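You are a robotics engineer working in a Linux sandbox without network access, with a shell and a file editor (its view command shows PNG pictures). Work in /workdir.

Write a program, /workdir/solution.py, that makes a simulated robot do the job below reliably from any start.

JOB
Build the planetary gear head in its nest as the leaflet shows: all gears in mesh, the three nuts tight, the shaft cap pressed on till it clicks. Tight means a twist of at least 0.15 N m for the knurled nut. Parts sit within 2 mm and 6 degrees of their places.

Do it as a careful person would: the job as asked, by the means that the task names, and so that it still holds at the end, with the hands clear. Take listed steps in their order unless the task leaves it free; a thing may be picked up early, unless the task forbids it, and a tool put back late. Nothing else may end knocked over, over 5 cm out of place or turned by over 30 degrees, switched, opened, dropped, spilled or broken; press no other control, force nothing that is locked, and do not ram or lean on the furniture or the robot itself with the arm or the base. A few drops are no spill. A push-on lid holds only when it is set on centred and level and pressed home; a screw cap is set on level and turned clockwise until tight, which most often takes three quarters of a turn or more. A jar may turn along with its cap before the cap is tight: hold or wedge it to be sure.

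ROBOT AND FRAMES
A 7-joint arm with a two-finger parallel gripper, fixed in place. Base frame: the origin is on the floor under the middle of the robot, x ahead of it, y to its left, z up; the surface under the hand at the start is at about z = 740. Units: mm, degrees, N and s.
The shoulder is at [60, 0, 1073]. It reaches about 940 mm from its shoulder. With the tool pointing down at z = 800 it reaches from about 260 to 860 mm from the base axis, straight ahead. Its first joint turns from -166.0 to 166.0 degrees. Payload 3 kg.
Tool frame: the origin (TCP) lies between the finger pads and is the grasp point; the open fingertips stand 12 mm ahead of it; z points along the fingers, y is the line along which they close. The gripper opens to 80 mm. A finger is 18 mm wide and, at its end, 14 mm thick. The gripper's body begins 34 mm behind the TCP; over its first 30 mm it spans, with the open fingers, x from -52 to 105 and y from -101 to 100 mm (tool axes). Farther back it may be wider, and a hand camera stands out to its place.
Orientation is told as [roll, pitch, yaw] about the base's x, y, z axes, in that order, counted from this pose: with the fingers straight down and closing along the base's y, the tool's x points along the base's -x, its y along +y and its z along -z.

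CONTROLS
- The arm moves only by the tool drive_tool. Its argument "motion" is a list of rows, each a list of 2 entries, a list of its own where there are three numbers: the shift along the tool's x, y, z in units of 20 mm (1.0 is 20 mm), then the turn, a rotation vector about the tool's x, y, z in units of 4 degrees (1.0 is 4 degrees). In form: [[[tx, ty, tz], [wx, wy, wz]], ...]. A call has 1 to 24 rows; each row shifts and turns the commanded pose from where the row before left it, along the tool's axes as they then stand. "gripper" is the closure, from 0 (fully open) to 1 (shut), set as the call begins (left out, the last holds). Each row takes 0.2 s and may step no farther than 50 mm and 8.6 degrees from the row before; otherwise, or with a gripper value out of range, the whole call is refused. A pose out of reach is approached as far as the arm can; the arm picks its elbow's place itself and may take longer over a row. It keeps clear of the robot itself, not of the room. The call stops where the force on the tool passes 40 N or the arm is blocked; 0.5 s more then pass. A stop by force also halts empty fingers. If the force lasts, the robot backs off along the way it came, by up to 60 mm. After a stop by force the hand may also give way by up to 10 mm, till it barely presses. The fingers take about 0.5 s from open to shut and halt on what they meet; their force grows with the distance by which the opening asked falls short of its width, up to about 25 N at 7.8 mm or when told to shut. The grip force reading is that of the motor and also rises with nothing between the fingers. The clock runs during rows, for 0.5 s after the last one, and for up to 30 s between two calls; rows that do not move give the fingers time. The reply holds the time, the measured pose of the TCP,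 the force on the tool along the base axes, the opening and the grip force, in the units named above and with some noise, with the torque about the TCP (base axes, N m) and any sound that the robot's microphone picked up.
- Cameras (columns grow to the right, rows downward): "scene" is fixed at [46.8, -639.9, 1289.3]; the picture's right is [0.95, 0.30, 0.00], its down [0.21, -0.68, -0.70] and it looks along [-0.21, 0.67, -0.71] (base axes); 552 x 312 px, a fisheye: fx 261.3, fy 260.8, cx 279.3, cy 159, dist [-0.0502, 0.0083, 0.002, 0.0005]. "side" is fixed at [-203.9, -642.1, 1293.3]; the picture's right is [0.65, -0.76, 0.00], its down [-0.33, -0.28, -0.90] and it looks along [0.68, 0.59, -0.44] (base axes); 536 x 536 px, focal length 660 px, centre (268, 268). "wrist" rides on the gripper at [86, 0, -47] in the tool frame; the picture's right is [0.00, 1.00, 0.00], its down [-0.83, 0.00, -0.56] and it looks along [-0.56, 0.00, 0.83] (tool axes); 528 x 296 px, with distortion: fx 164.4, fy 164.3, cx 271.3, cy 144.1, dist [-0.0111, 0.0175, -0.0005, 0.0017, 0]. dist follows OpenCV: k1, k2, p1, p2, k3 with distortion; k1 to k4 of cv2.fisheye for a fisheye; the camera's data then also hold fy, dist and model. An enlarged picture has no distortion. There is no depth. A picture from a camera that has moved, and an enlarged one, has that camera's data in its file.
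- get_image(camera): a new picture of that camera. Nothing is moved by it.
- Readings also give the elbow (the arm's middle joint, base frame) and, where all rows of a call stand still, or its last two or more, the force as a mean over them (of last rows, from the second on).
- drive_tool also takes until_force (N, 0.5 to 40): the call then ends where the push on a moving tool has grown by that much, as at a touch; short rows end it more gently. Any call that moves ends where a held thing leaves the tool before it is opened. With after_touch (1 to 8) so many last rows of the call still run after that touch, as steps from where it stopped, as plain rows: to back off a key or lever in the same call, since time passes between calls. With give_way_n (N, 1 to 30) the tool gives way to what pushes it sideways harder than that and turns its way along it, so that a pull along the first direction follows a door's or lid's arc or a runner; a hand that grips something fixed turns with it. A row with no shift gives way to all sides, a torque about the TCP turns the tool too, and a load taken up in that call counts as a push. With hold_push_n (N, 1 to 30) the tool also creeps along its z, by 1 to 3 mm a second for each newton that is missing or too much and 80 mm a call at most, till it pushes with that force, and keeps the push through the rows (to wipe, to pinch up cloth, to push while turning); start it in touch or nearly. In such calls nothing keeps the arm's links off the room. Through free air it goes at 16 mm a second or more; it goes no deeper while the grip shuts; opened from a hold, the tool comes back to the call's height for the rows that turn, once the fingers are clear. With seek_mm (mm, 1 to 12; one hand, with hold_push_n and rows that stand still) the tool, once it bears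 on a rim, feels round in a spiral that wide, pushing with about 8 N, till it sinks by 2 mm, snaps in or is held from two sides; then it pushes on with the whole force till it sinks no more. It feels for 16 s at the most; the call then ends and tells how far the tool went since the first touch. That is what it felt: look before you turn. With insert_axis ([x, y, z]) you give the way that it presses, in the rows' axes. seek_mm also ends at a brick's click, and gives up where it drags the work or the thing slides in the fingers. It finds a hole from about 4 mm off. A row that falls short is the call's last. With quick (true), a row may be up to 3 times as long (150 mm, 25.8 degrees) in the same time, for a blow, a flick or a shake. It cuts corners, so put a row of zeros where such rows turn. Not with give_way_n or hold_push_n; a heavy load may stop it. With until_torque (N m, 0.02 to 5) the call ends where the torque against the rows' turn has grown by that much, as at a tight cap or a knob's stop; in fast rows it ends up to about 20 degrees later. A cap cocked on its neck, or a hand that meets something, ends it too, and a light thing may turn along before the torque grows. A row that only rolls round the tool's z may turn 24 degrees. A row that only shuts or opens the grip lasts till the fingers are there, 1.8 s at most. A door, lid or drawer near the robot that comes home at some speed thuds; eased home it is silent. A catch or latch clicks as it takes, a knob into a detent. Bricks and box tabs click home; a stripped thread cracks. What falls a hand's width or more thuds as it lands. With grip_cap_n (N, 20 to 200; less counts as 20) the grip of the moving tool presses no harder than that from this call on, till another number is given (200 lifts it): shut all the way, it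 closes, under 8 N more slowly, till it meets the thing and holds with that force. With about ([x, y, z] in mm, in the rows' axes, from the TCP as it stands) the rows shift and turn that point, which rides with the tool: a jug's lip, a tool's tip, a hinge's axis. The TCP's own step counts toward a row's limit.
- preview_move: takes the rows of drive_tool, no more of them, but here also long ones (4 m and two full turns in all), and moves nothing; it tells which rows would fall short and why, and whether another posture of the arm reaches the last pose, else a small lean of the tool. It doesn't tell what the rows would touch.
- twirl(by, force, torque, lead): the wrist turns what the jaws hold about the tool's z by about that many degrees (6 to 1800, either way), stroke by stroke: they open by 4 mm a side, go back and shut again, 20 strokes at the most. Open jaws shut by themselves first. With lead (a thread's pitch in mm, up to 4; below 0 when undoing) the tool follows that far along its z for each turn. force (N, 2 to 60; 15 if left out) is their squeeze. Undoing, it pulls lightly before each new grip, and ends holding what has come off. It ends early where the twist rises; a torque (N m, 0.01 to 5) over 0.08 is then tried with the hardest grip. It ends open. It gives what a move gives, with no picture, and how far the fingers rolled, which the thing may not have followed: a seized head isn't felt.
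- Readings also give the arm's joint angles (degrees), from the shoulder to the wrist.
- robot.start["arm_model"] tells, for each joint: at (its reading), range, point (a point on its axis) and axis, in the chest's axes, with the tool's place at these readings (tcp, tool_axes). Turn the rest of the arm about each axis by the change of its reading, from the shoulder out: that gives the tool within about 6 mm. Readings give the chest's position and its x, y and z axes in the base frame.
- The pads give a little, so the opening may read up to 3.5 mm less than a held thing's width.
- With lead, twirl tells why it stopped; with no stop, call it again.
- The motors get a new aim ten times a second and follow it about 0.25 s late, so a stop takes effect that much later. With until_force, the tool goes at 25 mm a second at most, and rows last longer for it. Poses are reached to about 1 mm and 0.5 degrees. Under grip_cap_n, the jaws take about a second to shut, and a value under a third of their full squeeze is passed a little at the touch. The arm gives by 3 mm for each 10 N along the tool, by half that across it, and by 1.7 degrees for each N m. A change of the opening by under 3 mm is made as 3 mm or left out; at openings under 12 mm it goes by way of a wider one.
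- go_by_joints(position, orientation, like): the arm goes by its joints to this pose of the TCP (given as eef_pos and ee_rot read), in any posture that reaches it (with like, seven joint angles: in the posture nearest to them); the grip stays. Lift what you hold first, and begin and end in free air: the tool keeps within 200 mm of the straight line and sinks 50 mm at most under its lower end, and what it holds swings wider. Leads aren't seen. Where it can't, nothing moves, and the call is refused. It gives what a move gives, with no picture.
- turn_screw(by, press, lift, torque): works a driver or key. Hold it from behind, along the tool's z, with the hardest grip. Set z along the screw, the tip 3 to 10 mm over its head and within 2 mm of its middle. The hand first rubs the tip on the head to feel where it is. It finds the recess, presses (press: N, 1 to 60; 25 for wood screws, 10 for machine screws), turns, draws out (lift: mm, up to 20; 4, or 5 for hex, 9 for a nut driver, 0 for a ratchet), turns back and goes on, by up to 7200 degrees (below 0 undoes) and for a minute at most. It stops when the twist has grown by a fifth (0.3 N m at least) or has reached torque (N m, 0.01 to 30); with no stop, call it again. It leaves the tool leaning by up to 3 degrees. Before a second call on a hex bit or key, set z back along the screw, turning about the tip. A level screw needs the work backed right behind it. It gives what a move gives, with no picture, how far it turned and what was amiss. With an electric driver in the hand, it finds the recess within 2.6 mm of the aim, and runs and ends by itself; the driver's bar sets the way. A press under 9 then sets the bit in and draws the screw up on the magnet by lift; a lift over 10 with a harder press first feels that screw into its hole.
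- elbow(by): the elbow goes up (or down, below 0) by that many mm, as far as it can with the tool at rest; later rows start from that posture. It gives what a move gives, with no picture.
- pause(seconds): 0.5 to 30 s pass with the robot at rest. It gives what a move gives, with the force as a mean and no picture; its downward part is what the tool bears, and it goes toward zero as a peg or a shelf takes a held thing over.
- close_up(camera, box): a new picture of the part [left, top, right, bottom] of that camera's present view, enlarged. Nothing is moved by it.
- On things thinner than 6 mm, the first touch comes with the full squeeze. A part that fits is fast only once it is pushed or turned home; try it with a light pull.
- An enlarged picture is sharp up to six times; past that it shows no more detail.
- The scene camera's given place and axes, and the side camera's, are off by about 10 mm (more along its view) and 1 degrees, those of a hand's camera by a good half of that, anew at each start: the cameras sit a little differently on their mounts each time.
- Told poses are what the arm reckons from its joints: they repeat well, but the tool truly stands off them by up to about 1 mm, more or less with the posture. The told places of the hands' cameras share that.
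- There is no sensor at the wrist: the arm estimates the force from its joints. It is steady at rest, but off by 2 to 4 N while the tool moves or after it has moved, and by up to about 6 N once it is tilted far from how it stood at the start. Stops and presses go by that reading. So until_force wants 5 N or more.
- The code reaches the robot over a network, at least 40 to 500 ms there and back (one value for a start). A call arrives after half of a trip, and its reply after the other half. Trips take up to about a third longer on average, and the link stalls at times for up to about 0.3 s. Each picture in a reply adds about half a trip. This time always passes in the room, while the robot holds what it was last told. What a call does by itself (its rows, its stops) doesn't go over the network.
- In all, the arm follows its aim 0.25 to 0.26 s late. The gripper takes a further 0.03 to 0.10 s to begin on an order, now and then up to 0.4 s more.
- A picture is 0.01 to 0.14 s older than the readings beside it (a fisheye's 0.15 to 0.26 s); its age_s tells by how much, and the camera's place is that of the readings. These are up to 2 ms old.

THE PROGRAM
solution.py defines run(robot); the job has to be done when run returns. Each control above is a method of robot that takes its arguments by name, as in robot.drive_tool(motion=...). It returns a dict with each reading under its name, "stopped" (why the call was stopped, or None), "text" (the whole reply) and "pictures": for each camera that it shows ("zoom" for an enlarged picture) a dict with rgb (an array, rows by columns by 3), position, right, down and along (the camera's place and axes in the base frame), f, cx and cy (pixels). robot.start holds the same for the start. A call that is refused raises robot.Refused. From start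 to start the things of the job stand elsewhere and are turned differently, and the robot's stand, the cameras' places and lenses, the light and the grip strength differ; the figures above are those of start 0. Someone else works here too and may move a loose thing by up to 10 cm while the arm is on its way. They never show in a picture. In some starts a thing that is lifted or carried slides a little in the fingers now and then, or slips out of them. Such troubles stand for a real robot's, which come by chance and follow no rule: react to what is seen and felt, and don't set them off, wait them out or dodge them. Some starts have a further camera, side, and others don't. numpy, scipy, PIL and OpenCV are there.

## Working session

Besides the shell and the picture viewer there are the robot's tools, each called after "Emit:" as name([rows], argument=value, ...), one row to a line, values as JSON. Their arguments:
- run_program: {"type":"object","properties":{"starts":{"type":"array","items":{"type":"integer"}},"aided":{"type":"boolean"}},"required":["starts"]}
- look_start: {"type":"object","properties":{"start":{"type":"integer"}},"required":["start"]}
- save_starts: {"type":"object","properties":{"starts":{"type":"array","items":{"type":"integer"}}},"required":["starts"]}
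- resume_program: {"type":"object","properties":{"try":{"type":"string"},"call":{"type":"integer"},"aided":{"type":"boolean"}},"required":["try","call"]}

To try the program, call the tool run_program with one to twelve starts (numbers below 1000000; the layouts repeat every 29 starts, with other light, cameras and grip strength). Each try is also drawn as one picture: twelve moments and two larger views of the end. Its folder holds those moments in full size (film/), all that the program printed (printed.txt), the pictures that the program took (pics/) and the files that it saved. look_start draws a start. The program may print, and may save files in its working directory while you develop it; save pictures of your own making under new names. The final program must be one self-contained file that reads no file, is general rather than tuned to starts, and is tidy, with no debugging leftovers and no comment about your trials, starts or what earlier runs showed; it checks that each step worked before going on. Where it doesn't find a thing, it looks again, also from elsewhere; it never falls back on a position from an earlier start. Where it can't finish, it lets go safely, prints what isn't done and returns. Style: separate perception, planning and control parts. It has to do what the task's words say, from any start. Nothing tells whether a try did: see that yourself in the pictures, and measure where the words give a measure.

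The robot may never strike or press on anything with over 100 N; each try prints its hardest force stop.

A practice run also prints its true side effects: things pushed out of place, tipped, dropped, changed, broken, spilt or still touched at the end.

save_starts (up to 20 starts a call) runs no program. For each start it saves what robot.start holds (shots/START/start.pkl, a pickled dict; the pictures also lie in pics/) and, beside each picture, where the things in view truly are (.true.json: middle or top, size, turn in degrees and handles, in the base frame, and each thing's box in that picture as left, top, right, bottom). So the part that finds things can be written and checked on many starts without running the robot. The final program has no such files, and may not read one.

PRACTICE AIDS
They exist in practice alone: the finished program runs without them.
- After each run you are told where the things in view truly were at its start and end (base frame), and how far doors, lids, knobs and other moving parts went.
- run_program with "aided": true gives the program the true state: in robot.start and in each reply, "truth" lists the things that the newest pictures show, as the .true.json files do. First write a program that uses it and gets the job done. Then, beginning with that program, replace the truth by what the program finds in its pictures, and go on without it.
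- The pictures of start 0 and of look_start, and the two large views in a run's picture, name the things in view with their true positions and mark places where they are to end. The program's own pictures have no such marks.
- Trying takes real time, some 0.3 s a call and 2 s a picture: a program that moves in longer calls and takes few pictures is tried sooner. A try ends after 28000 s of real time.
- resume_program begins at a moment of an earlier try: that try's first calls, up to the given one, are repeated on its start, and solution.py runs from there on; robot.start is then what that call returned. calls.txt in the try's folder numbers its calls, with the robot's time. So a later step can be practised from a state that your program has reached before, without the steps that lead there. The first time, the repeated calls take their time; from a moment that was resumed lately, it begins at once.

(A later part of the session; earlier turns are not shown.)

```bash
cd /workdir; grep -n -E 'shot|identify|measure' runs/039_start142/out.txt | sed -n '/stage carrier/,$p' | tail -70 | cut -c1-140 | head -40; cat src/10_shapes.py
```

```text
313:  shot 34 shut
319:  shot 35 held
335:  shot 36 seated
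342:  identify look_closely [315.33 558.82] -> steel planet gear [316.66 558.40 740.10] yaw -0.0 tilt 0.0
343:  shot 37 id look_closely
348:  measure [316.65 558.37 739.94] yaw -4.6 tilt 0.0 moved [-0.01 -0.03 -0.16] score 0.68
349:  shot 38 measure
356:  shot 39 shut
362:  shot 40 held
376:  shot 41 seated
384:  identify look_closely [147.31 331.15] -> steel planet gear [147.70 330.38 740.10] yaw -0.0 tilt 0.0
385:  shot 42 id look_closely
391:  measure [147.74 330.42 740.19] yaw 3.7 tilt 0.0 moved [0.04 0.04 0.09] score 0.74
392:  shot 43 measure
399:  shot 44 shut
405:  shot 45 held
417:  shot 46 seated
424:  identify look_closely [250.08 554.17] -> steel planet gear [251.78 553.50 740.10] yaw -0.0 tilt 0.0
425:  shot 47 id look_closely
430:  measure [251.79 553.48 740.06] yaw 7.9 tilt 0.0 moved [ 0.01 -0.02 -0.04] score 0.72
431:  shot 48 measure
440:  shot 49 shut
446:  shot 50 held
461:  shot 51 seated
468:  identify look_closely [324.72 243.77] -> stage carrier [323.63 243.04 740.10] yaw 91.5 tilt 0.0
469:  shot 52 id look_closely
474:  measure [323.60 243.04 740.28] yaw 91.5 tilt 0.0 moved [-0.03 -0.01  0.18] score 0.72
475:  shot 53 measure
482:  shot 54 shut
485:   #327 drive n17  t596 [333.0 253.3 871.8] [-0.1 0.1 51.4] F[0 -2 -1] w0.0 g29 J3=8 J7=-10 heard: thud | stopped in row 10: the held th
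493:  shot 55 seated
497:  shot 56 seated
503:  shot 57 scan
504:  identify scan [340.35 164.41] -> stage carrier [340.61 174.50 740.10] yaw -153.7 tilt 0.0
505:  shot 58 id scan
511:  identify look_closely [341.39 176.36] -> stage carrier [340.88 174.29 740.10] yaw -113.7 tilt 0.0
512:  shot 59 id look_closely
517:  measure [340.46 174.18 740.03] yaw -113.8 tilt 0.0 moved [-0.41 -0.11 -0.07] score 0.24
518:  shot 60 measure
527:  identify look_closely [342.18 175.78] -> stage carrier [340.83 174.21 740.10] yaw 53.1 tilt 0.0

# ======================================================================================
# The shapes of the parts (each in its own frame: z along its axis, zero at its foot)
# ======================================================================================

STUD_CIRCLE, STUD_TOP, STUD_PITCH = 44.5, 72.5, 1.0
UPPER_HUB_TOP = 76.0
PIN_CIRCLE = 20.25
NEST_TOP, NEST_RADIUS = 34.0, 56.0
PLATE_TOP, PLATE_HALF = 6.0, 67.0
PLANET_TEETH, SUN_TEETH, RING_TEETH = 15, 12, 42
PALE = ("matt", "shiny")


@dataclass(eq=False)
class Shape:
    name: str
    colours: tuple
    rims: list                                  # circular edges: x, y, z, radius
    solids: list                                # tubes: x, y, bottom, top, bore radius, radius
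    shafts: list = field(default_factory=list)  # cylinders seen in outline: x, y, bottom, top, radius
    period: int = 0                             # it looks the same after this turn; 0 if round
    rests: tuple = (0,)                         # the tilts at which it comes to rest on a table
    reversible: bool = False                    # either of its faces may be the upper one

    @property
    def keyed(self):
        """Whether its outline tells how it is turned."""
        return self.period >= 120

    @property
    def radius(self):
        return max(np.hypot(s[0], s[1]) + s[5] for s in self.solids)

    @property
    def height(self):
        return max(s[3] for s in self.solids)

    def lowest(self, axes):
        """The height of the lowest point over the shape's origin, when it is turned so."""
        return min(axes[2] @ (x, y, z) - radius * np.hypot(*axes[2, :2])
                   for x, y, bottom, top, _, radius in self.solids for z in (bottom, top))

    @cached_property
    def weight_heights(self):
        """For each whole degree of tilt, how high its centre of mass is when it touches a table."""
        volumes = [(radius ** 2 - bore ** 2) * (top - bottom) for _, _, bottom, top, bore, radius in self.solids]
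        centre = np.average([(solid[2] + solid[3]) / 2 for solid in self.solids], weights=volumes)
        return [centre * np.cos(np.radians(tilt)) - self.lowest(tilted(tilt)) for tilt in range(181)]

    def falls_to(self, tilt):
        """The rest that it finds when it is let go on a table at that tilt."""
        tilt, heights = int(np.clip(round(tilt), 0, 180)), self.weight_heights
        while (lower := min((tilt, max(tilt - 1, 0), min(tilt + 1, 180)), key=heights.__getitem__)) != tilt:
            tilt = lower
        return min(self.rests, key=lambda rest: abs(rest - tilt))


def tilted(tilt):
    """The axes of a shape that is tilted towards x; lying, it has one of its three lugs or pins on top."""
    return rotation([0, tilt, 0]) @ rotation([0, 0, 180 if 0 < tilt < 180 else 0])


def both_faces(height, *rims):
    """Rims of the upper face, given by depth and radius, and their like on the lower face."""
    return [(z, radius) for depth, radius in rims for z in (height - depth, depth)]


def centred(*rows):
    return [(0.0, 0.0, *row) for row in rows]


def around(circle, *rows, count=3, phase=0.0):
    """The rows repeated at even steps round a circle."""
    places = circle * direction(phase + np.arange(count) * 360 / count)
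    return [(x, y, *row) for x, y, _ in places for row in rows]


def nest_shape():
    pins = [dict(phase=side * 13.8) for side in (-1, 1)]
    return Shape(
        "nest", ("blue",),
        rims=(around(83.44, (6.9, 4.0), count=4, phase=45) + centred((33.0, 56.0), (32.6, 6.3))
              + [rim for pin in pins for rim in around(45.77, (39.4, 3.0), **pin)]),
        solids=(centred((PLATE_TOP, NEST_TOP, 6.3, NEST_RADIUS), (0, PLATE_TOP, 0, PLATE_HALF))
                + around(60, (0, PLATE_TOP, 0, 26), count=4, phase=45)
                + around(81, (0, PLATE_TOP, 0, 12), count=4, phase=45)
                + [solid for pin in pins for solid in around(45.77, (34, 39.4, 0, 3), **pin)]),
        period=360)


def flange_shape(name, colours, studs):
    lug_rims = [(7.7, 7.5)] + ([(STUD_TOP, 1.5)] if studs else [(8.0, 4.3), (7.0, 3.1)])
    return Shape(
        name, colours,
        rims=(centred((7.7, 38), (0.5, 38), (18, 19.5), (18, 17.2), (17, 16.2), (11, 16.2))
              + around(STUD_CIRCLE, *lug_rims)),
        solids=(centred((0, 8, 7.5, 38), (8, 17.6, 16.2, 20))
                + around(STUD_CIRCLE, (0, 8, 0 if studs else 3.1, 7.5))
                + (around(STUD_CIRCLE, (8, STUD_TOP, 0, 3)) if studs else [])),
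        shafts=around(STUD_CIRCLE, (12, 68, 2.9)) if studs else [],
        period=120, rests=(0, 101) if studs else (0, 180))


def ring_shape(name, colours, height):
    return Shape(
        name, colours,
        rims=(centred(*both_faces(height, (0.3, 38), (0, 33.4)))
              + around(STUD_CIRCLE, *both_faces(height, (0.3, 7.5), (0, 4.3), (1, 3.1)))),
        solids=(centred((0, height, 33.4, 38), (2, height - 2, 31, 34))
                + around(STUD_CIRCLE, (0, height, 3.1, 7.5))),
        shafts=centred((1, height - 1, 38)) + around(STUD_CIRCLE, (1, height - 1, 7.5)),
        period=120, rests=(0, 90), reversible=True)


def carrier_shape(name, colours, plate, foot_radius, shaft, rests):
    return Shape(
        name, colours,
        rims=(centred((plate, 27.4), (plate - 0.6, 28), (plate - 5.2, 28))
              + around(PIN_CIRCLE, (plate + 11.6, 1.8), (plate + 10.4, 3), (plate, 3))),
        solids=(centred((plate - 5.5, plate - 0.6, 0, 28), (plate - 0.6, plate, 0, 27.4), (0, plate - 5, 0, foot_radius))
                + around(PIN_CIRCLE, (plate, plate + 10.4, 0, 3), (plate, plate + 11.6, 0, 1.8))),
        shafts=around(PIN_CIRCLE, (plate + 1, plate + 10, 3)) + (centred((1, plate - 6, 6)) if shaft else []),
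        period=120, rests=rests)


def planet_shape(name, colours):
    return Shape(
        name, colours,
        rims=centred(*both_faces(12, (0, 9.35), (0, 3.9), (0.8, 3.05))),
        solids=centred((0.8, 11.2, 3.05, 9.35), (0, 12, 3.9, 9.35), (2, 10, 9, 11.5)),
        period=360 // PLANET_TEETH, rests=(0, 90), reversible=True)


NEST = nest_shape()
OUTPUT_FLANGE = flange_shape("output flange", PALE, studs=True)
INPUT_FLANGE = flange_shape("input flange", ("blue",), studs=False)
TALL_RING = ring_shape("tall ring gear", ("black",), 31.0)
SHORT_RING = ring_shape("short ring gear", PALE, 19.0)
OUTPUT_CARRIER = carrier_shape("output carrier", PALE, 52.3, 6.0, shaft=True, rests=(0, 65, 180))
STAGE_CARRIER = carrier_shape("stage carrier", ("golden",), 17.6, 10.5, shaft=False, rests=(0, 36))
STEEL_PLANET = planet_shape("steel planet gear", ("shiny",))
NYLON_PLANET = planet_shape("nylon planet gear", ("matt",))
BEARING = Shape("bearing", ("partly blue",),
                rims=centred(*both_faces(9.8, (0.1, 13.05), (0.1, 8.25), (0.6, 16), (0.6, 6))),
                solids=centred((0.6, 9.2, 6, 16), (0, 9.8, 7, 15)),
                shafts=centred((1, 9, 16)),
                rests=(0, 90), reversible=True)
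PINION = Shape("input pinion", ("black", *PALE),
               rims=centred((47.2, 4.55), (46, 5.8), (12, 5.8)),
               solids=centred((0, 11, 0, 10.5), (11, 46, 0, 5.8), (46, 47.2, 0, 4.55)),
               shafts=centred((13, 45, 5.8)),
               rests=(0, 97))
NUT = Shape("knurled nut", ("golden",),
            rims=centred((16, 9.25), (15.8, 3.1), (6.2, 9.6), (0.2, 6.5), (0.2, 3.1)),
            solids=centred((0, 6, 3, 6.5), (6, 15, 3, 10), (15, 16, 3.1, 9.25)),
            shafts=centred((7.5, 14.5, 9.9), (0.5, 5.5, 6.5)),
            rests=(0, 60, 90, 180))
CAP = Shape("shaft cap", ("golden",),
            rims=centred((13.7, 7.26), (12.45, 8.54), (0, 8.54), (0, 6.3)),
            solids=centred((0, 11, 6, 8.54), (11, 12.45, 0, 8.54), (12.45, 13.7, 0, 7.26)),
            shafts=centred((1, 11.5, 8.54)),
            rests=(0, 90, 180))
HOLDER = Shape("holder", PALE,
               rims=centred((52.2, 14.5), (52.2, 7.4), (51.1, 6.3)) + around(25, (6.2, 4), count=2),
               solids=(centred((0, 52.2, 6.3, 14.5)) + around(13, (0, 6, 0, 18.5), count=2)
                       + around(27.3, (0, 6, 0, 7.5), count=2, phase=26) + around(27.3, (0, 6, 0, 7.5), count=2, phase=-26)),
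               shafts=centred((8, 51, 14.5)),
               period=180)
PINS = Shape("carrier's pins", PALE,
             rims=around(PIN_CIRCLE, (11.6, 1.8), (10.4, 3), (0, 3)),
             solids=around(PIN_CIRCLE, (0, 10.4, 0, 3), (10.4, 11.6, 0, 1.8)),
             shafts=around(PIN_CIRCLE, (1, 10, 3)),
             period=120)


@dataclass(eq=False)
class Thing:
    shape: Shape
    frame: np.ndarray

    @property
    def position(self):
        return self.frame[:3, 3]

    @property
    def middle(self):
        return transform(self.frame, self.shape.height / 2 * UP)

    @property
    def floor(self):
        """The height of its lowest point."""
        return self.position[2] + self.shape.lowest(self.frame[:3, :3])

    @property
    def top(self):
        """The height of its highest point."""
        return self.position[2] - self.shape.lowest(-self.frame[:3, :3])

    def reversed(self):
        return Thing(self.shape, self.frame @ pose(self.shape.height * UP, rotation([180, 0, 0])))

    def hull(self, margin=0.0):
        """Points round its foot and its top."""
        ring = (self.shape.radius + margin) * direction(np.arange(0, 360, 30))
        return transform(self.frame, np.concatenate([ring, ring + self.shape.height * UP]))

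    def circles(self):
        """For each of its solids, points round the solid's two ends."""
        ring = direction(np.arange(0, 360, 15))
        return [transform(self.frame, [[x, y, z] + radius * ring for z in (bottom, top)])
                for x, y, bottom, top, _, radius in self.shape.solids]
```

```bash
cd /workdir; cat src/27_identify.py; cat tools/sh.py
```

```text
LEAST_LIKENESS, LEAST_AGREEMENT, PLAIN_AGREEMENT = 0.24, 0.25, 0.55


def resting_pose(shape, tilt, yaw, point):
    """The shape at rest on a level surface, with its middle over the point."""
    axes = rotation([0, 0, yaw]) @ tilted(tilt)
    return pose(point - axes[:, 2] * shape.height / 2 * [1, 1, 0] - shape.lowest(axes) * UP, axes)


def resting_poses(shape, tilt, point):
    """The ways in which the shape rests at that tilt that look different."""
    if 0 < tilt < 180:
        yaws = range(0, 180 if shape.reversible else 360, 15 if shape.radius + shape.height < 40 else 5)
    else:
        yaws = range(0, shape.period, 8) if shape.keyed else [0]
    return [resting_pose(shape, tilt, yaw, point) for yaw in yaws]


def best_cover(shape, frames, view, evidence):
    """Shifts each pose to where its outline covers the most of the evidence.
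    Gives (pixels covered, pose) for each, best first."""
    shrink = min(1.0, 12 / (shape.radius + shape.height / 2) / view.scale_at(frames[0][:3, 3]))
    small = cv2.resize(evidence, None, fx=shrink, fy=shrink, interpolation=cv2.INTER_AREA)
    results = []
    for frame in frames:
        thing = Thing(shape, frame)
        corner = view.project(thing.middle) * shrink - 24
        stamp = paint(np.zeros((49, 49), np.uint8), thing, lambda points: view.project(points) * shrink - corner)
        sums = cv2.filter2D(small, -1, stamp.astype(np.float32), borderType=cv2.BORDER_CONSTANT)
        pixel = (np.array(np.unravel_index(sums.argmax(), sums.shape)[::-1]) + 0.5) / shrink - 0.5
        results.append((sums.max() / shrink ** 2, shifted(frame, view.ground(pixel, thing.middle[2]) - thing.middle)))
    return sorted(results, key=lambda result: -result[0])


def spins_of(shape, frame):
    """The pose, turned about the shape's own axis to all angles that look different."""
    return [frame @ upright([0, 0, 0], spin) for spin in (range(0, shape.period, 5) if shape.keyed else [0])]


def lies_tilted(frame):
    return 10 < tilt_of(frame) < 170


def fit_resting(shape, guesses, view, reach, blockers=()):
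    """The resting pose near one of the guesses that lies best on the view's edges."""
    found = search(shape, guesses, view, shift_grid(reach, min(0.8, reach / 6)), min(0.5, reach / 8), blockers)
    if not found:
        return None
    frame, spin = found[0][1], 3 * shape.keyed
    if not lies_tilted(frame):
        return refine(shape, frame, [view], [2, 2, 0, 0, 0, spin], blockers=blockers)
    frame = refine(shape, frame, [view], [2, 2, 0, 0, 0, 8], blockers=blockers, reaches=(2, 1.5, 1, 0.7))
    return refine(shape, frame, [view], [1, 1, 1, 2, 2, spin], frame[:3, :3], blockers)


def colour_of(thing, view, mat, strange, hidden, bare):
    """The name of a thing's colour. Shiny parts mirror the mat in their flanks; matt ones do not."""
    within = silhouette(view, [thing]) & ~hidden
    around_it = silhouette(view, [thing], 14.0) & ~silhouette(view, [thing], 4.0) & bare
    if (within & (strange > 0.5)).sum() < 20:
        return None
    tints = view.tints - (np.median(view.tints[around_it], 0) if around_it.any() else mat)
    reds, blues, greens = tints[within & (strange > 0.5)].T
    if np.mean(blues - reds > 0.1) > 0.15:
        return "blue" if np.mean(blues - reds > 0.1) > 0.75 else "partly blue"
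    if np.median(blues) < -0.1:
        return "golden"
    if np.median(greens) < -0.3:
        return "black"
    low, high = np.percentile(tints[within][:, 0], [15, 75])
    slant = np.degrees(np.arccos(unit(view.eye - thing.middle)[2]))
    return "matt" if low > np.interp(slant, [0, 12, 45], [0.57, 0.71, 0.76]) * high else "shiny"


def hue_mask(shape, view, mat):
    """The pixels whose hue the shape can have."""
    red, blue, _ = np.moveaxis(view.tints - mat, 2, 0)
    golden, bluish = blue < -0.12, blue - red > 0.1
    return {"golden": golden, "blue": bluish, "partly blue": ~golden}.get(shape.colours[0], ~golden & ~bluish)


def likeness(thing, view, own, hidden):
    """How well a thing's edges and outline match the picture, from 0 to 1; `own` holds the pixels that may be its."""
    within = silhouette(view, [thing]) & ~hidden
    labels, _ = ndimage.label(own & silhouette(view, [thing], 12.0))
    blob = own & np.isin(labels, np.unique(labels[within & own]))
    shared = (within & blob).sum()
    overlap = shared / max(shared + (blob & ~within).sum() + 0.35 * (within & ~blob).sum(), 1)
    return agreement(thing.shape, thing.frame, [view]) * overlap * min(1.0, 1.3 * view.shows(thing.hull()).mean())


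def on_supports(shape, frames, view, nest):
    """Poses that were taken to rest on the table, slid along the line of sight to each level that is there to
    rest on: the table, the nest's plate or its disc. Gives a list of poses for each."""
    middle = Thing(shape, frames[0]).middle
    levels = [frames]
    for height in (PLATE_TOP, NEST_TOP):
        shift = (view.eye - middle) * height / (view.eye - middle)[2]
        x, y, _ = transform(inverse(nest), middle + shift)
        if np.hypot(x, y) < NEST_RADIUS if height == NEST_TOP else max(abs(x), abs(y)) < PLATE_HALF + 3:
            levels.append([shifted(frame, shift) for frame in frames])
    return levels


def identify(view, mat, bench, patch, expected=None):
    """The part that is in view about the patch, a set of points on the table, and not yet known; or None.
    A thing that is expected there is tried in its own pose too."""
    strange, hidden = unexplained(view, mat, bench, bench.fixed + bench.loose)
    bare = (strange < 0.2) & ~hidden & ~nest_pixels(view, mat, bench.nest)
    near = np.zeros(hidden.shape, np.uint8)
    cv2.fillConvexPoly(near, cv2.convexHull(np.round(view.project(patch)).astype(np.int32)), 1)
    near = cv2.distanceTransform(1 - near, cv2.DIST_L2, 3) < 25 * view.scale_at(patch.mean(0))
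    options = []
    for shape in dict.fromkeys(bench.wanted + [HOLDER]):
        own = (strange > 0.5) & hue_mask(shape, view, mat) & ~hidden
        evidence = np.where(own, near, -0.35 * ~hidden).astype(np.float32)
        for tilt in shape.rests:
            covers = best_cover(shape, resting_poses(shape, tilt, patch.mean(0)), view, evidence)
            frames = [frame for _, frame in covers[:max(3, len(covers) // 12) if 0 < tilt < 180 else 1]]
            prior = 1 if tilt == 0 else 0.72 if shape.radius < 20 else 0.85
            levels = on_supports(shape, frames, view, bench.nest)
            if expected and expected.shape is shape and shape.falls_to(tilt_of(expected.frame)) == tilt:
                levels.append([expected.frame])
            options.append((covers[0][0], shape, levels, own, prior))
    enough = max(30, 0.35 * max(option[0] for option in options))
    best, best_score = None, LEAST_LIKENESS
    for _, shape, levels, own, prior in [option for option in options if option[0] > enough]:
        for guesses in levels:
            frame = fit_resting(shape, [spun for guess in guesses for spun in spins_of(shape, guess)], view, 7.0)
            score = 0 if frame is None else prior * likeness(Thing(shape, frame), view, own, hidden)
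            if score > best_score and colour_of(Thing(shape, frame), view, mat, strange, hidden, bare) in shape.colours:
                best, best_score = Thing(shape, frame), score
    return best


def tooth_phase(view, frame):
    """By how much a planet gear's nearest tooth is turned from the x axis of that frame."""
    angles = np.arange(0, 360, 0.5)
    points = transform(frame, 10 * direction(angles) + 11.8 * UP)
    light = view.sample(view.tone, view.project(points)[None])[0][:, [0, 2]].sum(1)
    light -= ndimage.uniform_filter1d(light, len(angles) // PLANET_TEETH, mode="wrap")
    wave = (light * np.exp(1j * np.radians(angles * PLANET_TEETH)))[view.shows(points)].sum()
    return float(np.degrees(np.angle(wave)) / PLANET_TEETH)


def measure(thing, views, blockers):
    """The thing's pose from close views, and how well it agrees with the worst of those that show it."""
    shape, frame = thing.shape, thing.frame
    views = [view for view in views if len(outline(shape, frame, view, blockers)[0]) > 30]
    if not views:
        return frame, 0.0
    frame = search(shape, [frame], views[-1], shift_grid(3, 0.4), 0.3, blockers)[0][1]
    if lies_tilted(frame):
        freedom, axes = [2, 2, 2, 3, 3, 3 * shape.keyed], frame[:3, :3]
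    else:
        freedom, axes = [2, 2, 1.5, 0, 0, 2 * shape.keyed], np.eye(3)
    frame = refine(shape, frame, views, freedom, axes, blockers, reaches=(2, 1.2, 0.7, 0.4, 0.3))
    return frame, min(agreement(shape, frame, [view], blockers) for view in views)


def measure_either_way_up(thing, views, blockers):
    """As `measure`, but also tries the thing upside down, as it looks much the same from straight above."""
    frame, score = measure(thing, views, blockers)
    if 180 in thing.shape.rests and not lies_tilted(frame) and score < PLAIN_AGREEMENT:
        other, other_score = measure(Thing(thing.shape, frame).reversed(), views, blockers)
        if other_score > score + 0.08:
            return other, other_score
    return frame, score


def fit_gripped(thing, pinch, view, blockers):
    """The pose of a thing that the fingers have just shut on, at that height of it, and drawn to their middle."""
    pinched = transform(inverse(view.tool) @ thing.frame, pinch * UP)
    frame = shifted(thing.frame, -pinched[1] * view.tool[:3, 1])
    freedom = [1.5, 1.5, 0, 0, 0, 3 * (thing.shape.keyed or lies_tilted(frame))]
    return refine(thing.shape, frame, [view], freedom, blockers=blockers, reaches=(1.8, 1.2, 0.7, 0.4, 0.3))


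def fit_held(shape, frame, view):
    """The pose of a part in the hand, which may have slid down or swung round the pads since it had this one."""
    axes, pads = view.tool[:3, :3], pose(view.tool[:3, 3] + 7 * view.tool[:3, 2], view.tool[:3, :3])
    still = refine(shape, frame, [view], [0.25, 0.5, 0.25, 0.3, 0.5, 1.0 * shape.keyed], axes)
    swings = [pads @ pose(axes=rotation([0, angle, 0])) @ inverse(pads) @ frame for angle in range(-12, 13, 2)]
    slid = search(shape, swings, view, np.arange(-10, 2.1, 0.3)[:, None] * UP, 0.3)[0][1]
    slid = refine(shape, slid, [view], [0.4, 0.5, 1.5, 0.5, 3, 1.5 * shape.keyed], axes)
    scores = [agreement(shape, option, [view]) for option in (still, slid)]
    return (slid, scores[1]) if scores[1] > scores[0] + 0.06 else (still, scores[0])


def fit_pins(pins, planets, view, blockers):
    """The pose of a carrier's pins, which may have turned; the first so many carry planet gears."""
    shape = PINS
    for x, y, _ in PIN_CIRCLE * direction(120 * np.arange(planets)):
        shape = replace(shape, rims=shape.rims + [(x, y, *rim[2:]) for rim in STEEL_PLANET.rims],
                        solids=shape.solids + [(x, y, *solid[2:]) for solid in STEEL_PLANET.solids])
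    guesses = [pins @ upright([0, 0, 0], turn) for turn in np.arange(-24, 24.1, 1.5)]
    frame = search(shape, guesses, view, shift_grid(0.6, 0.6), 0.4, blockers)[0][1]
    frame = refine(shape, shifted(frame, pins[:3, 3] - frame[:3, 3]), [view], [0.2, 0.2, 0.3, 0, 0, 2], blockers=blockers)
    return upright([*frame[:2, 3], pins[2, 3]], yaw_of(frame))


def fit_seated(shape, seat, view, highest, blockers):
    """The pose of a part that is on its seat or stuck up to so far above it."""
    turns = range(-20, 21, 2) if shape in (OUTPUT_CARRIER, STAGE_CARRIER) else [0]
    guesses = [seat @ upright([0, 0, 0], turn) for turn in turns]
    fits = []
    for heights in (np.arange(-1.5, 1.6, 0.3), np.arange(2, highest, 0.3)):
        for _, frame in search(shape, guesses, view, heights[:, None] * UP, 0.3, blockers)[:1]:
            frame = refine(shape, frame, [view], [0.4, 0.4, 1.5, 1, 1, 2 * shape.keyed], blockers=blockers)
            fits.append((agreement(shape, frame, [view], blockers), frame))
    score, frame = max(fits, key=lambda fit: fit[0], default=(0.0, seat))
    return frame, score
import sys,cv2,numpy as np,os
ims=[]; cols=3
for a in sys.argv[1:]:
    if a.startswith('c'): cols=int(a[1:]); continue
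    run,s,ids=a.split(':')
    for p in ids.split(','):
        x=p.split('-')
        for i in range(int(x[0]),int(x[-1])+1):
            f='/workdir/runs/%03d_start%s/s%03d.jpg'%(int(run),s,i)
            if os.path.exists(f): ims.append(cv2.imread(f))
H=max(i.shape[0] for i in ims); W=max(i.shape[1] for i in ims)
o=[cv2.copyMakeBorder(i,0,H-i.shape[0],0,W-i.shape[1],0) for i in ims]
while len(o)%cols: o.append(np.zeros_like(o[0]))
cv2.imwrite('/workdir/view/a.png',np.vstack([np.hstack(o[i:i+cols]) for i in range(0,len(o),cols)])); print(len(ims))
```

```bash
cd /workdir; python3 tools/sh.py 39:142:52,53,59,60,61,62 c3
```

```text
6
```

View /workdir/view/a.png

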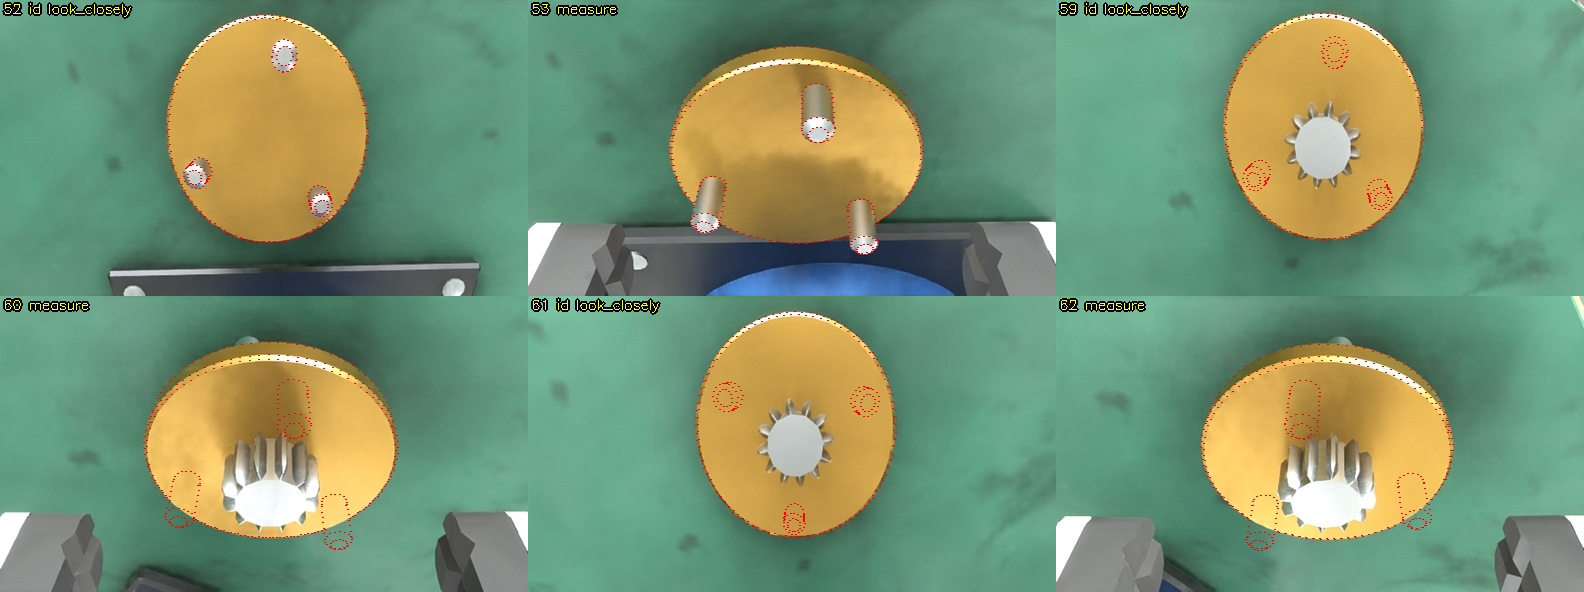

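```bash
cd /workdir; cat src/45_grasp.py
```

```text
# ======================================================================================
# Planning: grasps, seats and places to set a part down
# ======================================================================================

@dataclass(eq=False)
class Hold:
    """How the fingers take a shape. Heights count from its foot."""
    width: float
    tips: float           # the height of the fingertips
    pinch: float          # the height of the middle of the band that they pinch
    places: list          # the hand's heading, and its offset from the shape's axis along that heading
    gap: float = 10.0     # the fingers open by so much more to take it
    slack: float = 8.0    # and by so much more to let it go
    floor: float = 0.0    # the fingers must stay above this
    aside: float = 0.0    # how far from its axis they pinch it
    along: tuple = (0,)   # when it lies, they may pinch it so much farther along its axis
    spread: float = 0.0   # their opening when they press on it
    top: float = None     # where they press on it, if not on its highest point


def every(step, first=0, offsets=(0.0,)):
    return list(product(range(first, 360, step), offsets))


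PLANET_HOLD = Hold(24, 5, 8.5, every(12, first=6), slack=3)
HOLDS = {
    OUTPUT_FLANGE: Hold(6, 50, 58, every(120, 0, [STUD_CIRCLE]) + every(120, 60, [-STUD_CIRCLE]),
                        gap=18, slack=14, aside=STUD_CIRCLE, spread=24, top=17.6),
    INPUT_FLANGE: Hold(40, 9.5, 13, every(15), floor=8, spread=24),
    TALL_RING: Hold(76, 20, 25, every(60), gap=4, slack=4, spread=62),
    SHORT_RING: Hold(76, 6, 12, every(60), gap=4, slack=4, spread=62),
    OUTPUT_CARRIER: Hold(55, 41, 49.8, every(12, offsets=(-2, 2)), top=52.3),
    STAGE_CARRIER: Hold(55, 8, 15, every(12), top=17.6),
    STEEL_PLANET: PLANET_HOLD,
    NYLON_PLANET: PLANET_HOLD,
    BEARING: Hold(32, 4, 7, every(15, offsets=(-2, 2)), spread=15),
    PINION: Hold(11.6, 23, 28, every(15), gap=12, along=(0, 11)),
    NUT: Hold(20, 8, 11.5, every(15)),
    CAP: Hold(17, 3, 7.5, every(15)),
}
LEANS = (0, 8, 14, 18, 22, 26, 30, 38, -10, -18, -26, -34, -42, -47, -52, -57, -62)
BODY_CLEARANCE, NARROW_GAP = 6.0, 4.0
MISHAP_COST = 10.0
DRAG_LENGTH = 45.0


@dataclass(eq=False)
class Grip:
    """A way to take a thing: `place` as in its hold, the lean of the fingers, and how much wider they open."""
    place: tuple
    lean: float
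    gap: float

    def tool_for(self, thing):
        hold, (heading, offset), frame = HOLDS[thing.shape], self.place, thing.frame
        if lies_tilted(frame):
            heading += bearing_of(frame[:3, 2])
            roll = wrap(bearing_of(frame[2, :2]), 120) if thing.shape.radius > STUD_CIRCLE else 0.0
            pinch = transform(frame, hold.aside * direction(bearing_of(frame[2, :2]) - roll) + (hold.pinch + offset) * UP)
            tool = pose(pinch, rotation(-roll * frame[:3, 2]) @ tool_pose(pinch, heading, self.lean)[:3, :3])
        else:
            heading += yaw_of(frame)
            tool = tool_pose(transform(frame, hold.pinch * UP) + offset * direction(heading), heading, self.lean)
        tool = shifted(tool, (hold.pinch - hold.tips - FINGERTIP) * tool[:3, 2])
        floor = thing.floor + 1.5 + hold.floor * (tilt_of(frame) < 10)
        lacking = max(0.0, floor - transform(tool, finger_points(hold.width))[:, 2].min())
        return shifted(tool, lacking * UP + min(lacking, 4.0) * tool[:3, 2] * [1, 1, 0])

    def depth(self, thing):
        """How far the hand sinks to take the thing, from where its fingers are just above it."""
        return thing.top + 5 - transform(self.tool_for(thing), finger_points(HOLDS[thing.shape].width))[:, 2].min()


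@dataclass(eq=False)
class Load:
    """A part in the hand; `grasp` is its pose in the tool frame."""
    shape: Shape
    grasp: np.ndarray
    askew: bool = False   # it is not held in its usual way, and `grasp` is only roughly right

    def at(self, tool):
        return Thing(self.shape, tool @ self.grasp)

    def tool_for(self, frame):
        return frame @ inverse(self.grasp)


def load_of(thing, tool):
    return Load(thing.shape, inverse(tool) @ thing.frame)


def body_height(tool):
    return transform(tool, BODY_POINTS)[:, 2].min()


def posture_cost(tool, bench, obstacles, opening):
    """How awkward a pose is for the arm and how near it brings the hand to things; None if it will not do."""
    if not reachable(tool) or body_height(tool) < bench.table + BODY_CLEARANCE:
        return None
    gap = obstacles.gap(swept_points(tool, hand_points(opening)))
    if gap < 2.5:
        return None
    return (max(0.0, 10 - gap) + wrist_turn(tool) / 45 + max(0.0, stretch_of(tool) - WRIST_EASY) / 2
            + MISHAP_COST * bench.mishaps_at(tool) ** 2)


def rank_grips(thing, leans, bench):
    """The grips with these leans that the hand can get to, as (cost, grip), cheapest first."""
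    hold, obstacles = HOLDS[thing.shape], bench.obstacles(without=thing)
    itself, ranked = Obstacles([thing]), []
    places = every(180, offsets=hold.along) if lies_tilted(thing.frame) else hold.places
    for place, lean in product(places, leans):
        tool = Grip(place, lean, hold.gap).tool_for(thing)
        if itself.gap(transform(tool, BODY_POINTS)) < 4:
            continue
        for gap in (hold.gap, NARROW_GAP):
            cost = posture_cost(tool, bench, obstacles, hold.width + gap)
            if cost is not None:
                sight = np.linspace(thing.middle, transform(raised(tool, 15), CAMERA_ON_TOOL), 16)[3:]
                cost += abs(lean) / 6 + (hold.gap - gap) + np.clip(8 - obstacles.gap(sight), 0, 8)
                ranked.append((cost, Grip(place, lean, gap)))
                break
    return sorted(ranked, key=lambda option: option[0])


def release_height(tool, opening, obstacles, margin=1.2):
    """How far above that pose the hand has to stop so as not to touch anything."""
    return max(0.0, -obstacles.headroom(swept_points(tool, hand_points(opening)), margin))


def best_seat(load, seats, obstacles):
    """Of the poses in which the part may sit, the one that the hand gets to best, as (cost, pose); or None."""
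    hold, options = HOLDS[load.shape], []
    for seat in seats:
        tool = load.tool_for(seat)
        if reachable(tool) and wrist_turn(tool) < ROLL_SPAN - 20:
            heights = [release_height(tool, hold.width + hold.slack, obstacles, margin) for margin in (1.2, 3.0)]
            options.append((heights[0] + 0.3 * heights[1] + wrist_turn(tool) / 60, seat))
    return min(options, key=lambda option: option[0], default=None)


def plan_straight_grip(thing, seats, bench):
    """The grip from straight above that suits both the thing's place and its seat; or None."""
    if tilt_of(thing.frame) > 10:
        return None
    obstacles, options, known = bench.obstacles(without=thing), [], {}
    for cost, grip in rank_grips(thing, [0], bench)[:30]:
        kind = grip.place if thing.shape.period else grip.place[1]
        if kind not in known:
            known[kind] = best_seat(load_of(thing, grip.tool_for(thing)), seats, obstacles)
        if known[kind]:
            options.append((cost + known[kind][0], grip))
    return min(options, key=lambda option: option[0], default=(0, None))[1]


def set_down_pose(load, tilt, heading, spot):
    """The tool pose at that heading that stands the load on the spot, tilted along the heading.
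    A load that is held askew is put down as it hangs."""
    tool = tool_pose(spot, heading)
    if not load.askew:
        axis = TOOL_DOWN @ load.grasp[:3, 2]
        turned = np.degrees(np.arctan2(axis[0], axis[2]))
        tool = tool_pose(spot, heading, turned - np.copysign(tilt, turned))
        wanted = rotation(np.copysign(tilt, turned) * direction(heading + 90)) @ UP
        tool = pose(spot, rotation(np.degrees(np.cross(load.at(tool).frame[:3, 2], wanted))) @ tool[:3, :3])
    thing = load.at(tool)
    return shifted(tool, spot - [*thing.middle[:2], thing.floor])


def best_release(load):
    """The tilt at which the load is best let go on a table, so that it falls as nearly upright as can be.
    Gives (cost, tilt), or None."""
    shape, options = load.shape, []
    for tilt in range(0, 130, 4):
        rests = {shape.falls_to(tilt + error) for error in (-6, 6)}
        tool = set_down_pose(load, tilt, 0.0, np.zeros(3))
        fingers = transform(tool, finger_points(HOLDS[shape].width))
        if len(rests) == 1 and body_height(tool) > BODY_CLEARANCE and fingers[:, 2].min() > -3:
            options.append((min(rests) + abs(tilt - min(rests)) / 2 + lean_of(tool) / 12, tilt))
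    return min(options, default=None)


def plan_moving_grip(thing, bench):
    """A grip with which the thing can be set down elsewhere, more upright if it lies. Gives (cost, grip), or None."""
    options, releases, tilt = [], {}, tilt_of(thing.frame)
    for cost, grip in rank_grips(thing, LEANS, bench):
        kind = (grip.place if lies_tilted(thing.frame) else None, grip.lean)
        if kind not in releases:
            releases[kind] = best_release(load_of(thing, grip.tool_for(thing)))
        if releases[kind]:
            no_better = thing.shape.falls_to(releases[kind][1]) > max(1, tilt - 15)
            options.append((cost + releases[kind][0] + 100 * no_better, grip))
    return min(options, key=lambda option: option[0], default=None)


def free_spots(shape, near, bench):
    """Places on the mat, in easy reach and with room round them, the best first."""
    spots = plan_grid(bench.nest, np.arange(-150, 200, 20.0), np.arange(-500, 501, 20.0)).reshape(-1, 3)
    spots = spots[np.abs(np.linalg.norm((spots - SHOULDER)[:, :2], axis=1) - EASY_RADIUS) < 130]
    room = [np.linalg.norm((spots - thing.middle)[:, :2], axis=1) - thing.shape.radius - thing.shape.height / 3
            for thing in bench.fixed + bench.loose]
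    room += [[block.gap(spot[None]) - 50 for spot in spots] for block in bench.blocks]
    merit = np.minimum(np.min(room, axis=0) - shape.radius, 60) - np.linalg.norm(spots - near, axis=1) / 20
    return spots[np.argsort(-merit)]


def plan_set_down(load, start, bench):
    """The tool pose that stands the load on a free place of the mat."""
    hold, obstacles = HOLDS[load.shape], bench.obstacles()
    _, tilt = best_release(load) or (0, 0)
    for spot in free_spots(load.shape, start[:3, 3], bench)[:200:4]:
        options = []
        for heading in azimuth_of(spot) + np.arange(-105, 196, 15):
            tool = set_down_pose(load, tilt, heading, spot)
            cost = posture_cost(tool, bench, obstacles, hold.width + hold.gap)
            if cost is not None:
                options.append((cost + abs(split_pose(tool)[0] - split_pose(start)[0]) / 90, tool))
        if options and min(cost for cost, _ in options) < 8:
            return min(options, key=lambda option: option[0])[1]
    raise Trouble("there is no free place to set the part down")


def plan_rough_grip(thing, bench):
    """For a thing that lies where the hand has no room across it: the opening and the pose that pinch its top
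    lengthwise. Or None."""
    points, tips = np.concatenate(thing.circles()).reshape(-1, 3), max(thing.top - 12, thing.floor + 1.5)
    obstacles, options = bench.obstacles(without=thing), []
    for heading in bearing_of(thing.frame[:3, 2]) + np.array([90, 270]):
        level = upright(thing.middle, heading)
        band = transform(inverse(level), points[points[:, 2] > tips - 6])
        ends = band[np.abs(band[:, 0]) < 13, 1]
        tool = tool_pose([*transform(level, [0, (ends.min() + ends.max()) / 2, 0])[:2], tips + FINGERTIP], heading)
        cost = posture_cost(tool, bench, obstacles, round(np.ptp(ends)) + 9)
        if cost is not None and np.ptp(ends) + 9 <= FULL_OPENING:
            options.append((cost, (round(np.ptp(ends)) + 9, tool)))
    return min(options, key=lambda option: option[0], default=(0, None))[1]


def drag_ways(thing, bench):
    """The shifts by which a thing can slide over the table, as (cost, shift), the one to the best place first."""
    obstacles, points, ways = bench.obstacles(without=thing), np.concatenate(thing.circles()).reshape(-1, 3) + 2 * UP, []
    least = min(obstacles.gap(points), 1.0) - 0.5
    for shift in DRAG_LENGTH * direction(np.arange(0, 360, 20)):
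        gaps = [obstacles.gap(points + share * shift) for share in (0.1, 0.3, 0.65, 1.0)]
        if min(gaps) > least and bench.spans(thing.middle + 2 * shift):
            ways.append((abs(level_distance(thing.middle + shift, SHOULDER) - EASY_RADIUS) / 4 - gaps[-1], shift))
    return sorted(ways, key=lambda way: way[0])


def fingertip_pose(point, axes, side):
    """The pose with these axes that has a fingertip's lowest part on the point: that of the left or right
    finger of the open hand, or with `side` 0 that of the shut fingers."""
    half_tip = np.array([8.0, 6.0 if side else 13.0])
    tip = [0, side * (FULL_OPENING / 2 + 7)] - half_tip * np.clip(axes[2, :2] / 0.15, -1, 1)
    return pose(point - axes @ [*tip, FINGERTIP], axes)


def plan_drag(thing, bench):
    """For a thing that the fingers cannot get round: the opening and the pose that lay a fingertip on it, and
    the shift that draws it to a better place."""
    hold, obstacles, itself = HOLDS[thing.shape], bench.obstacles(without=thing), Obstacles([thing])
    stands, azimuth = tilt_of(thing.frame) < 10, azimuth_of(thing.middle)
    height = thing.floor + hold.top if stands and hold.top else thing.top
    leans = sorted(product(range(-20, 57, 4), range(-40, 41, 8)), key=lambda lean: np.hypot(*lean))
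    for (outward, aside), (_, shift) in product(leans, drag_ways(thing, bench)[:3]):
        point = [*thing.middle[:2], height] + unit(shift) * (hold.spread / 2 + 7 if stands and hold.spread else 3)
        lean, options = rotation(aside * direction(azimuth) - outward * direction(azimuth + 90)), []
        for heading, side in product(range(0, 360, 15), (0, -1, 1)):
            tool = fingertip_pose(point, lean @ tool_pose(point, azimuth + heading)[:3, :3], side)
            opening = FULL_OPENING * abs(side)
            hand = transform(tool, hand_points(opening))
            if hand[:, 2].min() > bench.table + 3 and reachable(tool) and itself.gap(hand + 3 * UP) > 0:
                costs = [posture_cost(shifted(tool, share * shift), bench, obstacles, opening) for share in (0, 1)]
                if None not in costs:
                    options.append((sum(costs) + abs(side), opening, tool, shift))
        if options:
            return min(options, key=lambda option: option[0])[1:]
    raise Trouble(f"the hand cannot get at the {thing.shape.name}")


def plan_press(point, opening, heading, obstacles):
    """The pose in which the fingertips lie on that point with the hand clear of all else."""
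    options = []
    for turn, offset in product(range(0, 360, 10), (0.0, -2.0, 2.0)):
        tool = tool_pose(point + FINGERTIP * UP + offset * direction(heading + turn), heading + turn)
        if reachable(tool) and wrist_turn(tool) < ROLL_SPAN - 20:
            heights = [release_height(raised(tool, 1.5), opening, obstacles, margin) for margin in (1.2, 3.0)]
            options.append((3 * heights[0] + 0.3 * heights[1] + abs(wrap(turn)) / 120 + abs(offset) / 4, tool))
    return min(options, key=lambda option: option[0])[1]


def overhangs_nest(thing, bench):
    """Whether a loose thing reaches into the room that the gear head needs."""
    points = np.concatenate(thing.circles()).reshape(-1, 3) - bench.base[:3, 3]
    return bool(np.any((np.hypot(points[:, 0], points[:, 1]) < NEST_RADIUS + 6) & (points[:, 2] > -1)))


# ======================================================================================
# Planning: the steps of the leaflet
# ======================================================================================

@dataclass(eq=False)
class Step:
    """One part to build in. Heights count from the foot of the output flange, or from the part's seat."""
    shape: Shape
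    height: float        # of its seat
    entry: float         # it first meets the gear head so far above its seat
    rest: float = 0.0    # it stops so far above its seat until it is pressed or turned home
    wiggle: float = 3.0  # it may be turned by so much either way to find its way in
    place: int = 0       # which of three pins or studs it goes on
    push_fit: bool = False
    nudge: bool = False  # it is started with a light push before it is let go


STEPS = [
    Step(OUTPUT_FLANGE, 0.0, 6.0, wiggle=1.5),
    Step(BEARING, 11.0, 7.0, rest=5.5, wiggle=0, push_fit=True),
    Step(OUTPUT_CARRIER, -25.0, 46.0, wiggle=0),
    Step(TALL_RING, 8.0, 64.5, wiggle=1.5),
    *(Step(STEEL_PLANET, 27.3, 11.7, wiggle=8, place=pin) for pin in range(3)),
    Step(STAGE_CARRIER, 27.3, 12.0, wiggle=14),
    Step(SHORT_RING, 39.0, 33.5, wiggle=1.5),
    *(Step(NYLON_PLANET, 44.9, 13.1, wiggle=8, place=pin) for pin in range(3)),
    Step(PINION, 44.8, 12.1, wiggle=16),
    Step(INPUT_FLANGE, 58.0, 34.0, wiggle=1.5),
    *(Step(NUT, 66.0, 6.5, rest=6.0, wiggle=0, place=stud) for stud in range(3)),
    Step(BEARING, 69.0, 23.0, rest=19.7, wiggle=0, push_fit=True, nudge=True),
    Step(CAP, 80.9, 11.4, rest=10.0, wiggle=0, push_fit=True, nudge=True),
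]


def seats_of(step, base, pins):
    """All poses in which the step's part is rightly seated; `pins` is the pose of the top carrier's pins."""
    shape, place = step.shape, np.zeros(3)
    if shape in (STEEL_PLANET, NYLON_PLANET):
        pins = inverse(base) @ pins
        angle = wrap(yaw_of(pins), 120) + 120 * step.place
        place = (pins[:3, 3] + PIN_CIRCLE * direction(angle)) * [1, 1, 0]
        yaws = angle * (1 - RING_TEETH / PLANET_TEETH) + np.arange(0, 360, shape.period)
    elif shape in (OUTPUT_CARRIER, STAGE_CARRIER):
        yaws = [stud + turn for stud in (0, 120, 240) for turn in (0, -4, 4, -8, 8)]
    else:
        place = STUD_CIRCLE * direction(120 * step.place) if shape is NUT else place
        yaws = range(0, 360, shape.period or 5)
    return [base @ upright(place + step.height * UP, yaw) for yaw in yaws]
```

```bash
cd /workdir; cat tools/drops.py; python3 tools/drops.py 20 | tail -90 | cut -c1-200; cat tools/allgrips2.py; cat tools/benches.py | head -40
```

```text
import glob,re,sys,numpy as np
for f in sorted(glob.glob('/workdir/runs/0[2-9]*_start*/out.txt')):
    if int(f.split('/')[-2][:3])<int(sys.argv[1]): continue
    L=open(f).read().split('\n'); nest=None; last=None; tg=None; step=''
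    for i,l in enumerate(L):
        m=re.match(r'  cal .*\] \[([-\d.]+) ([-\d.]+) [\d.]+\] yaw',l)
        if m: nest=np.array([float(m[1]),float(m[2])])
        if l.startswith('==== STEP'): step=l[10:].split(' call')[0]
        m=re.match(r' +[#.](\d+) .* t(\d+) \[([^\]]*)\]',l)
        if m:
            last=(int(m[1]),int(m[2]),np.array(m[3].split(),float))
            if 'gripp=1 ' in l: tg=last
        if l.startswith('PRINT') and 'slipped' in l and nest is not None:
            print(f.split('/')[-2],step,'call',last[0],'dt',last[1]-tg[1],'to nest %.0f'%np.linalg.norm(last[2][:2]-nest),'z',last[2][2],'from %.0f'%np.linalg.norm(tg[2][:2]-nest))
028_start0 tall ring gear/0 call 181 dt 4 to nest 53 z 893.8 from 128
028_start7 output carrier/0 call 162 dt 3 to nest 140 z 872.6 from 140
029_start0 bearing/0 call 118 dt 14 to nest 2 z 811.9 from 124
029_start21 steel planet gear/2 call 269 dt 3 to nest 425 z 824.7 from 425
030_start21 tall ring gear/0 call 193 dt 3 to nest 263 z 856.6 from 263
030_start21 knurled nut/0 call 555 dt 5 to nest 167 z 799.0 from 89
030_start21 knurled nut/1 call 601 dt 1 to nest 200 z 775.0 from 200
030_start7 nylon planet gear/1 call 654 dt 8 to nest 25 z 880.8 from 182
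031_start0 knurled nut/0 call 290 dt 4 to nest 274 z 879.5 from 325
031_start21 short ring gear/0 call 409 dt 4 to nest 357 z 874.8 from 357
031_start3 knurled nut/0 call 320 dt 5 to nest 192 z 880.7 from 279
031_start3 knurled nut/0 call 387 dt 5 to nest 160 z 840.9 from 144
037_start0 short ring gear/0 call 308 dt 1 to nest 203 z 772.3 from 203
037_start0 short ring gear/0 call 329 dt 3 to nest 195 z 841.3 from 195
037_start0 bearing/0 call 688 dt 3 to nest 419 z 818.2 from 419
037_start21 knurled nut/0 call 538 dt 5 to nest 112 z 838.1 from 89
037_start21 knurled nut/1 call 614 dt 6 to nest 45 z 880.6 from 192
037_start21 knurled nut/1 call 674 dt 5 to nest 72 z 900.1 from 217
037_start3 steel planet gear/1 call 256 dt 3 to nest 271 z 822.4 from 271
037_start3 steel planet gear/2 call 302 dt 1 to nest 441 z 771.5 from 441
037_start62 output carrier/0 call 175 dt 3 to nest 315 z 846.3 from 315
037_start7 nylon planet gear/1 call 386 dt 6 to nest 101 z 876.5 from 358
038_start104 short ring gear/0 call 401 dt 4 to nest 190 z 840.0 from 190
038_start110 stage carrier/0 call 307 dt 4 to nest 202 z 876.1 from 202
038_start110 input pinion/0 call 496 dt 3 to nest 488 z 853.1 from 488
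038_start110 knurled nut/1 call 616 dt 11 to nest 183 z 880.4 from 187
038_start110 knurled nut/1 call 639 dt 3 to nest 380 z 831.7 from 380
038_start110 knurled nut/1 call 658 dt 3 to nest 196 z 800.8 from 196
038_start110 knurled nut/2 call 792 dt 3 to nest 289 z 801.5 from 290
039_start118 steel planet gear/2 call 310 dt 6 to nest 253 z 875.6 from 434
039_start118 nylon planet gear/1 call 433 dt 3 to nest 261 z 826.0 from 261
039_start118 input pinion/0 call 502 dt 4 to nest 92 z 830.1 from 92
039_start120 output carrier/0 call 203 dt 4 to nest 107 z 846.3 from 107
039_start120 output carrier/0 call 246 dt 22 to nest 1 z 821.0 from 191
039_start120 stage carrier/0 call 396 dt 5 to nest 191 z 871.5 from 215
039_start128 nylon planet gear/2 call 474 dt 2 to nest 476 z 829.6 from 475
039_start142 output carrier/0 call 152 dt 2 to nest 142 z 810.3 from 142
039_start142 stage carrier/0 call 327 dt 4 to nest 95 z 871.8 from 109
039_start142 stage carrier/0 call 407 dt 3 to nest 195 z 878.0 from 195
_n=__name__; __name__='x'
exec(open('/workdir/tools/allgrips.py').read()); __name__=_n
W=pickle.load(open('/workdir/tools/leaflets.pkl','rb'))
from multiprocessing import Pool
def job(k):
    b=bench_of(best[k][1]); out=[]; t0=time.time()
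    if k in W: b.blocks=[b.blocks[0],leaflet_block(*W[k])]
    if k==8: b.loose=[Thing(OUTPUT_CARRIER,resting_pose(OUTPUT_CARRIER,64,-37,np.array([*t.middle[:2],b.table]))) if t.shape is OUTPUT_CARRIER else t for t in b.loose]
    try: simulate(b,out)
    except Trouble as e: out.append('TROUBLE %s'%e)
    return '%d (%.0fs) %s'%(k,time.time()-t0,'; '.join(out))
with Pool(2) as p:
    for o in p.imap(job,[int(a) for a in sys.argv[1:]] or sorted(best)): print(o,flush=True)
exec(open('/workdir/tools/dev.py').read())
best={}
for d in sorted(glob.glob('/workdir/runs/0*_start*')):
    run,s=int(d.split('/')[-1][:3]),int(d.split('start')[-1])
    if not os.path.exists(d+'/rec.pkl'): continue
    last=None
    try:
        with open(d+'/rec.pkl','rb') as f:
            while True:
                try: tag,shot,views,extra,b=pickle.load(f)
                except EOFError: break
                if len(b['wanted'])<19: break
                if tag in('cal','scan','identify') and (last is None or len(b['loose'])>len(last['loose'])): last=b
    except Exception as e: continue
    if last and (s%29 not in best or len(last['loose'])>=len(best[s%29][1]['loose'])): best[s%29]=((run,s),last)
pickle.dump(best,open('/workdir/tools/benches.pkl','wb'))
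print({k:(v[0],len(v[1]['loose'])) for k,v in sorted(best.items())})
```

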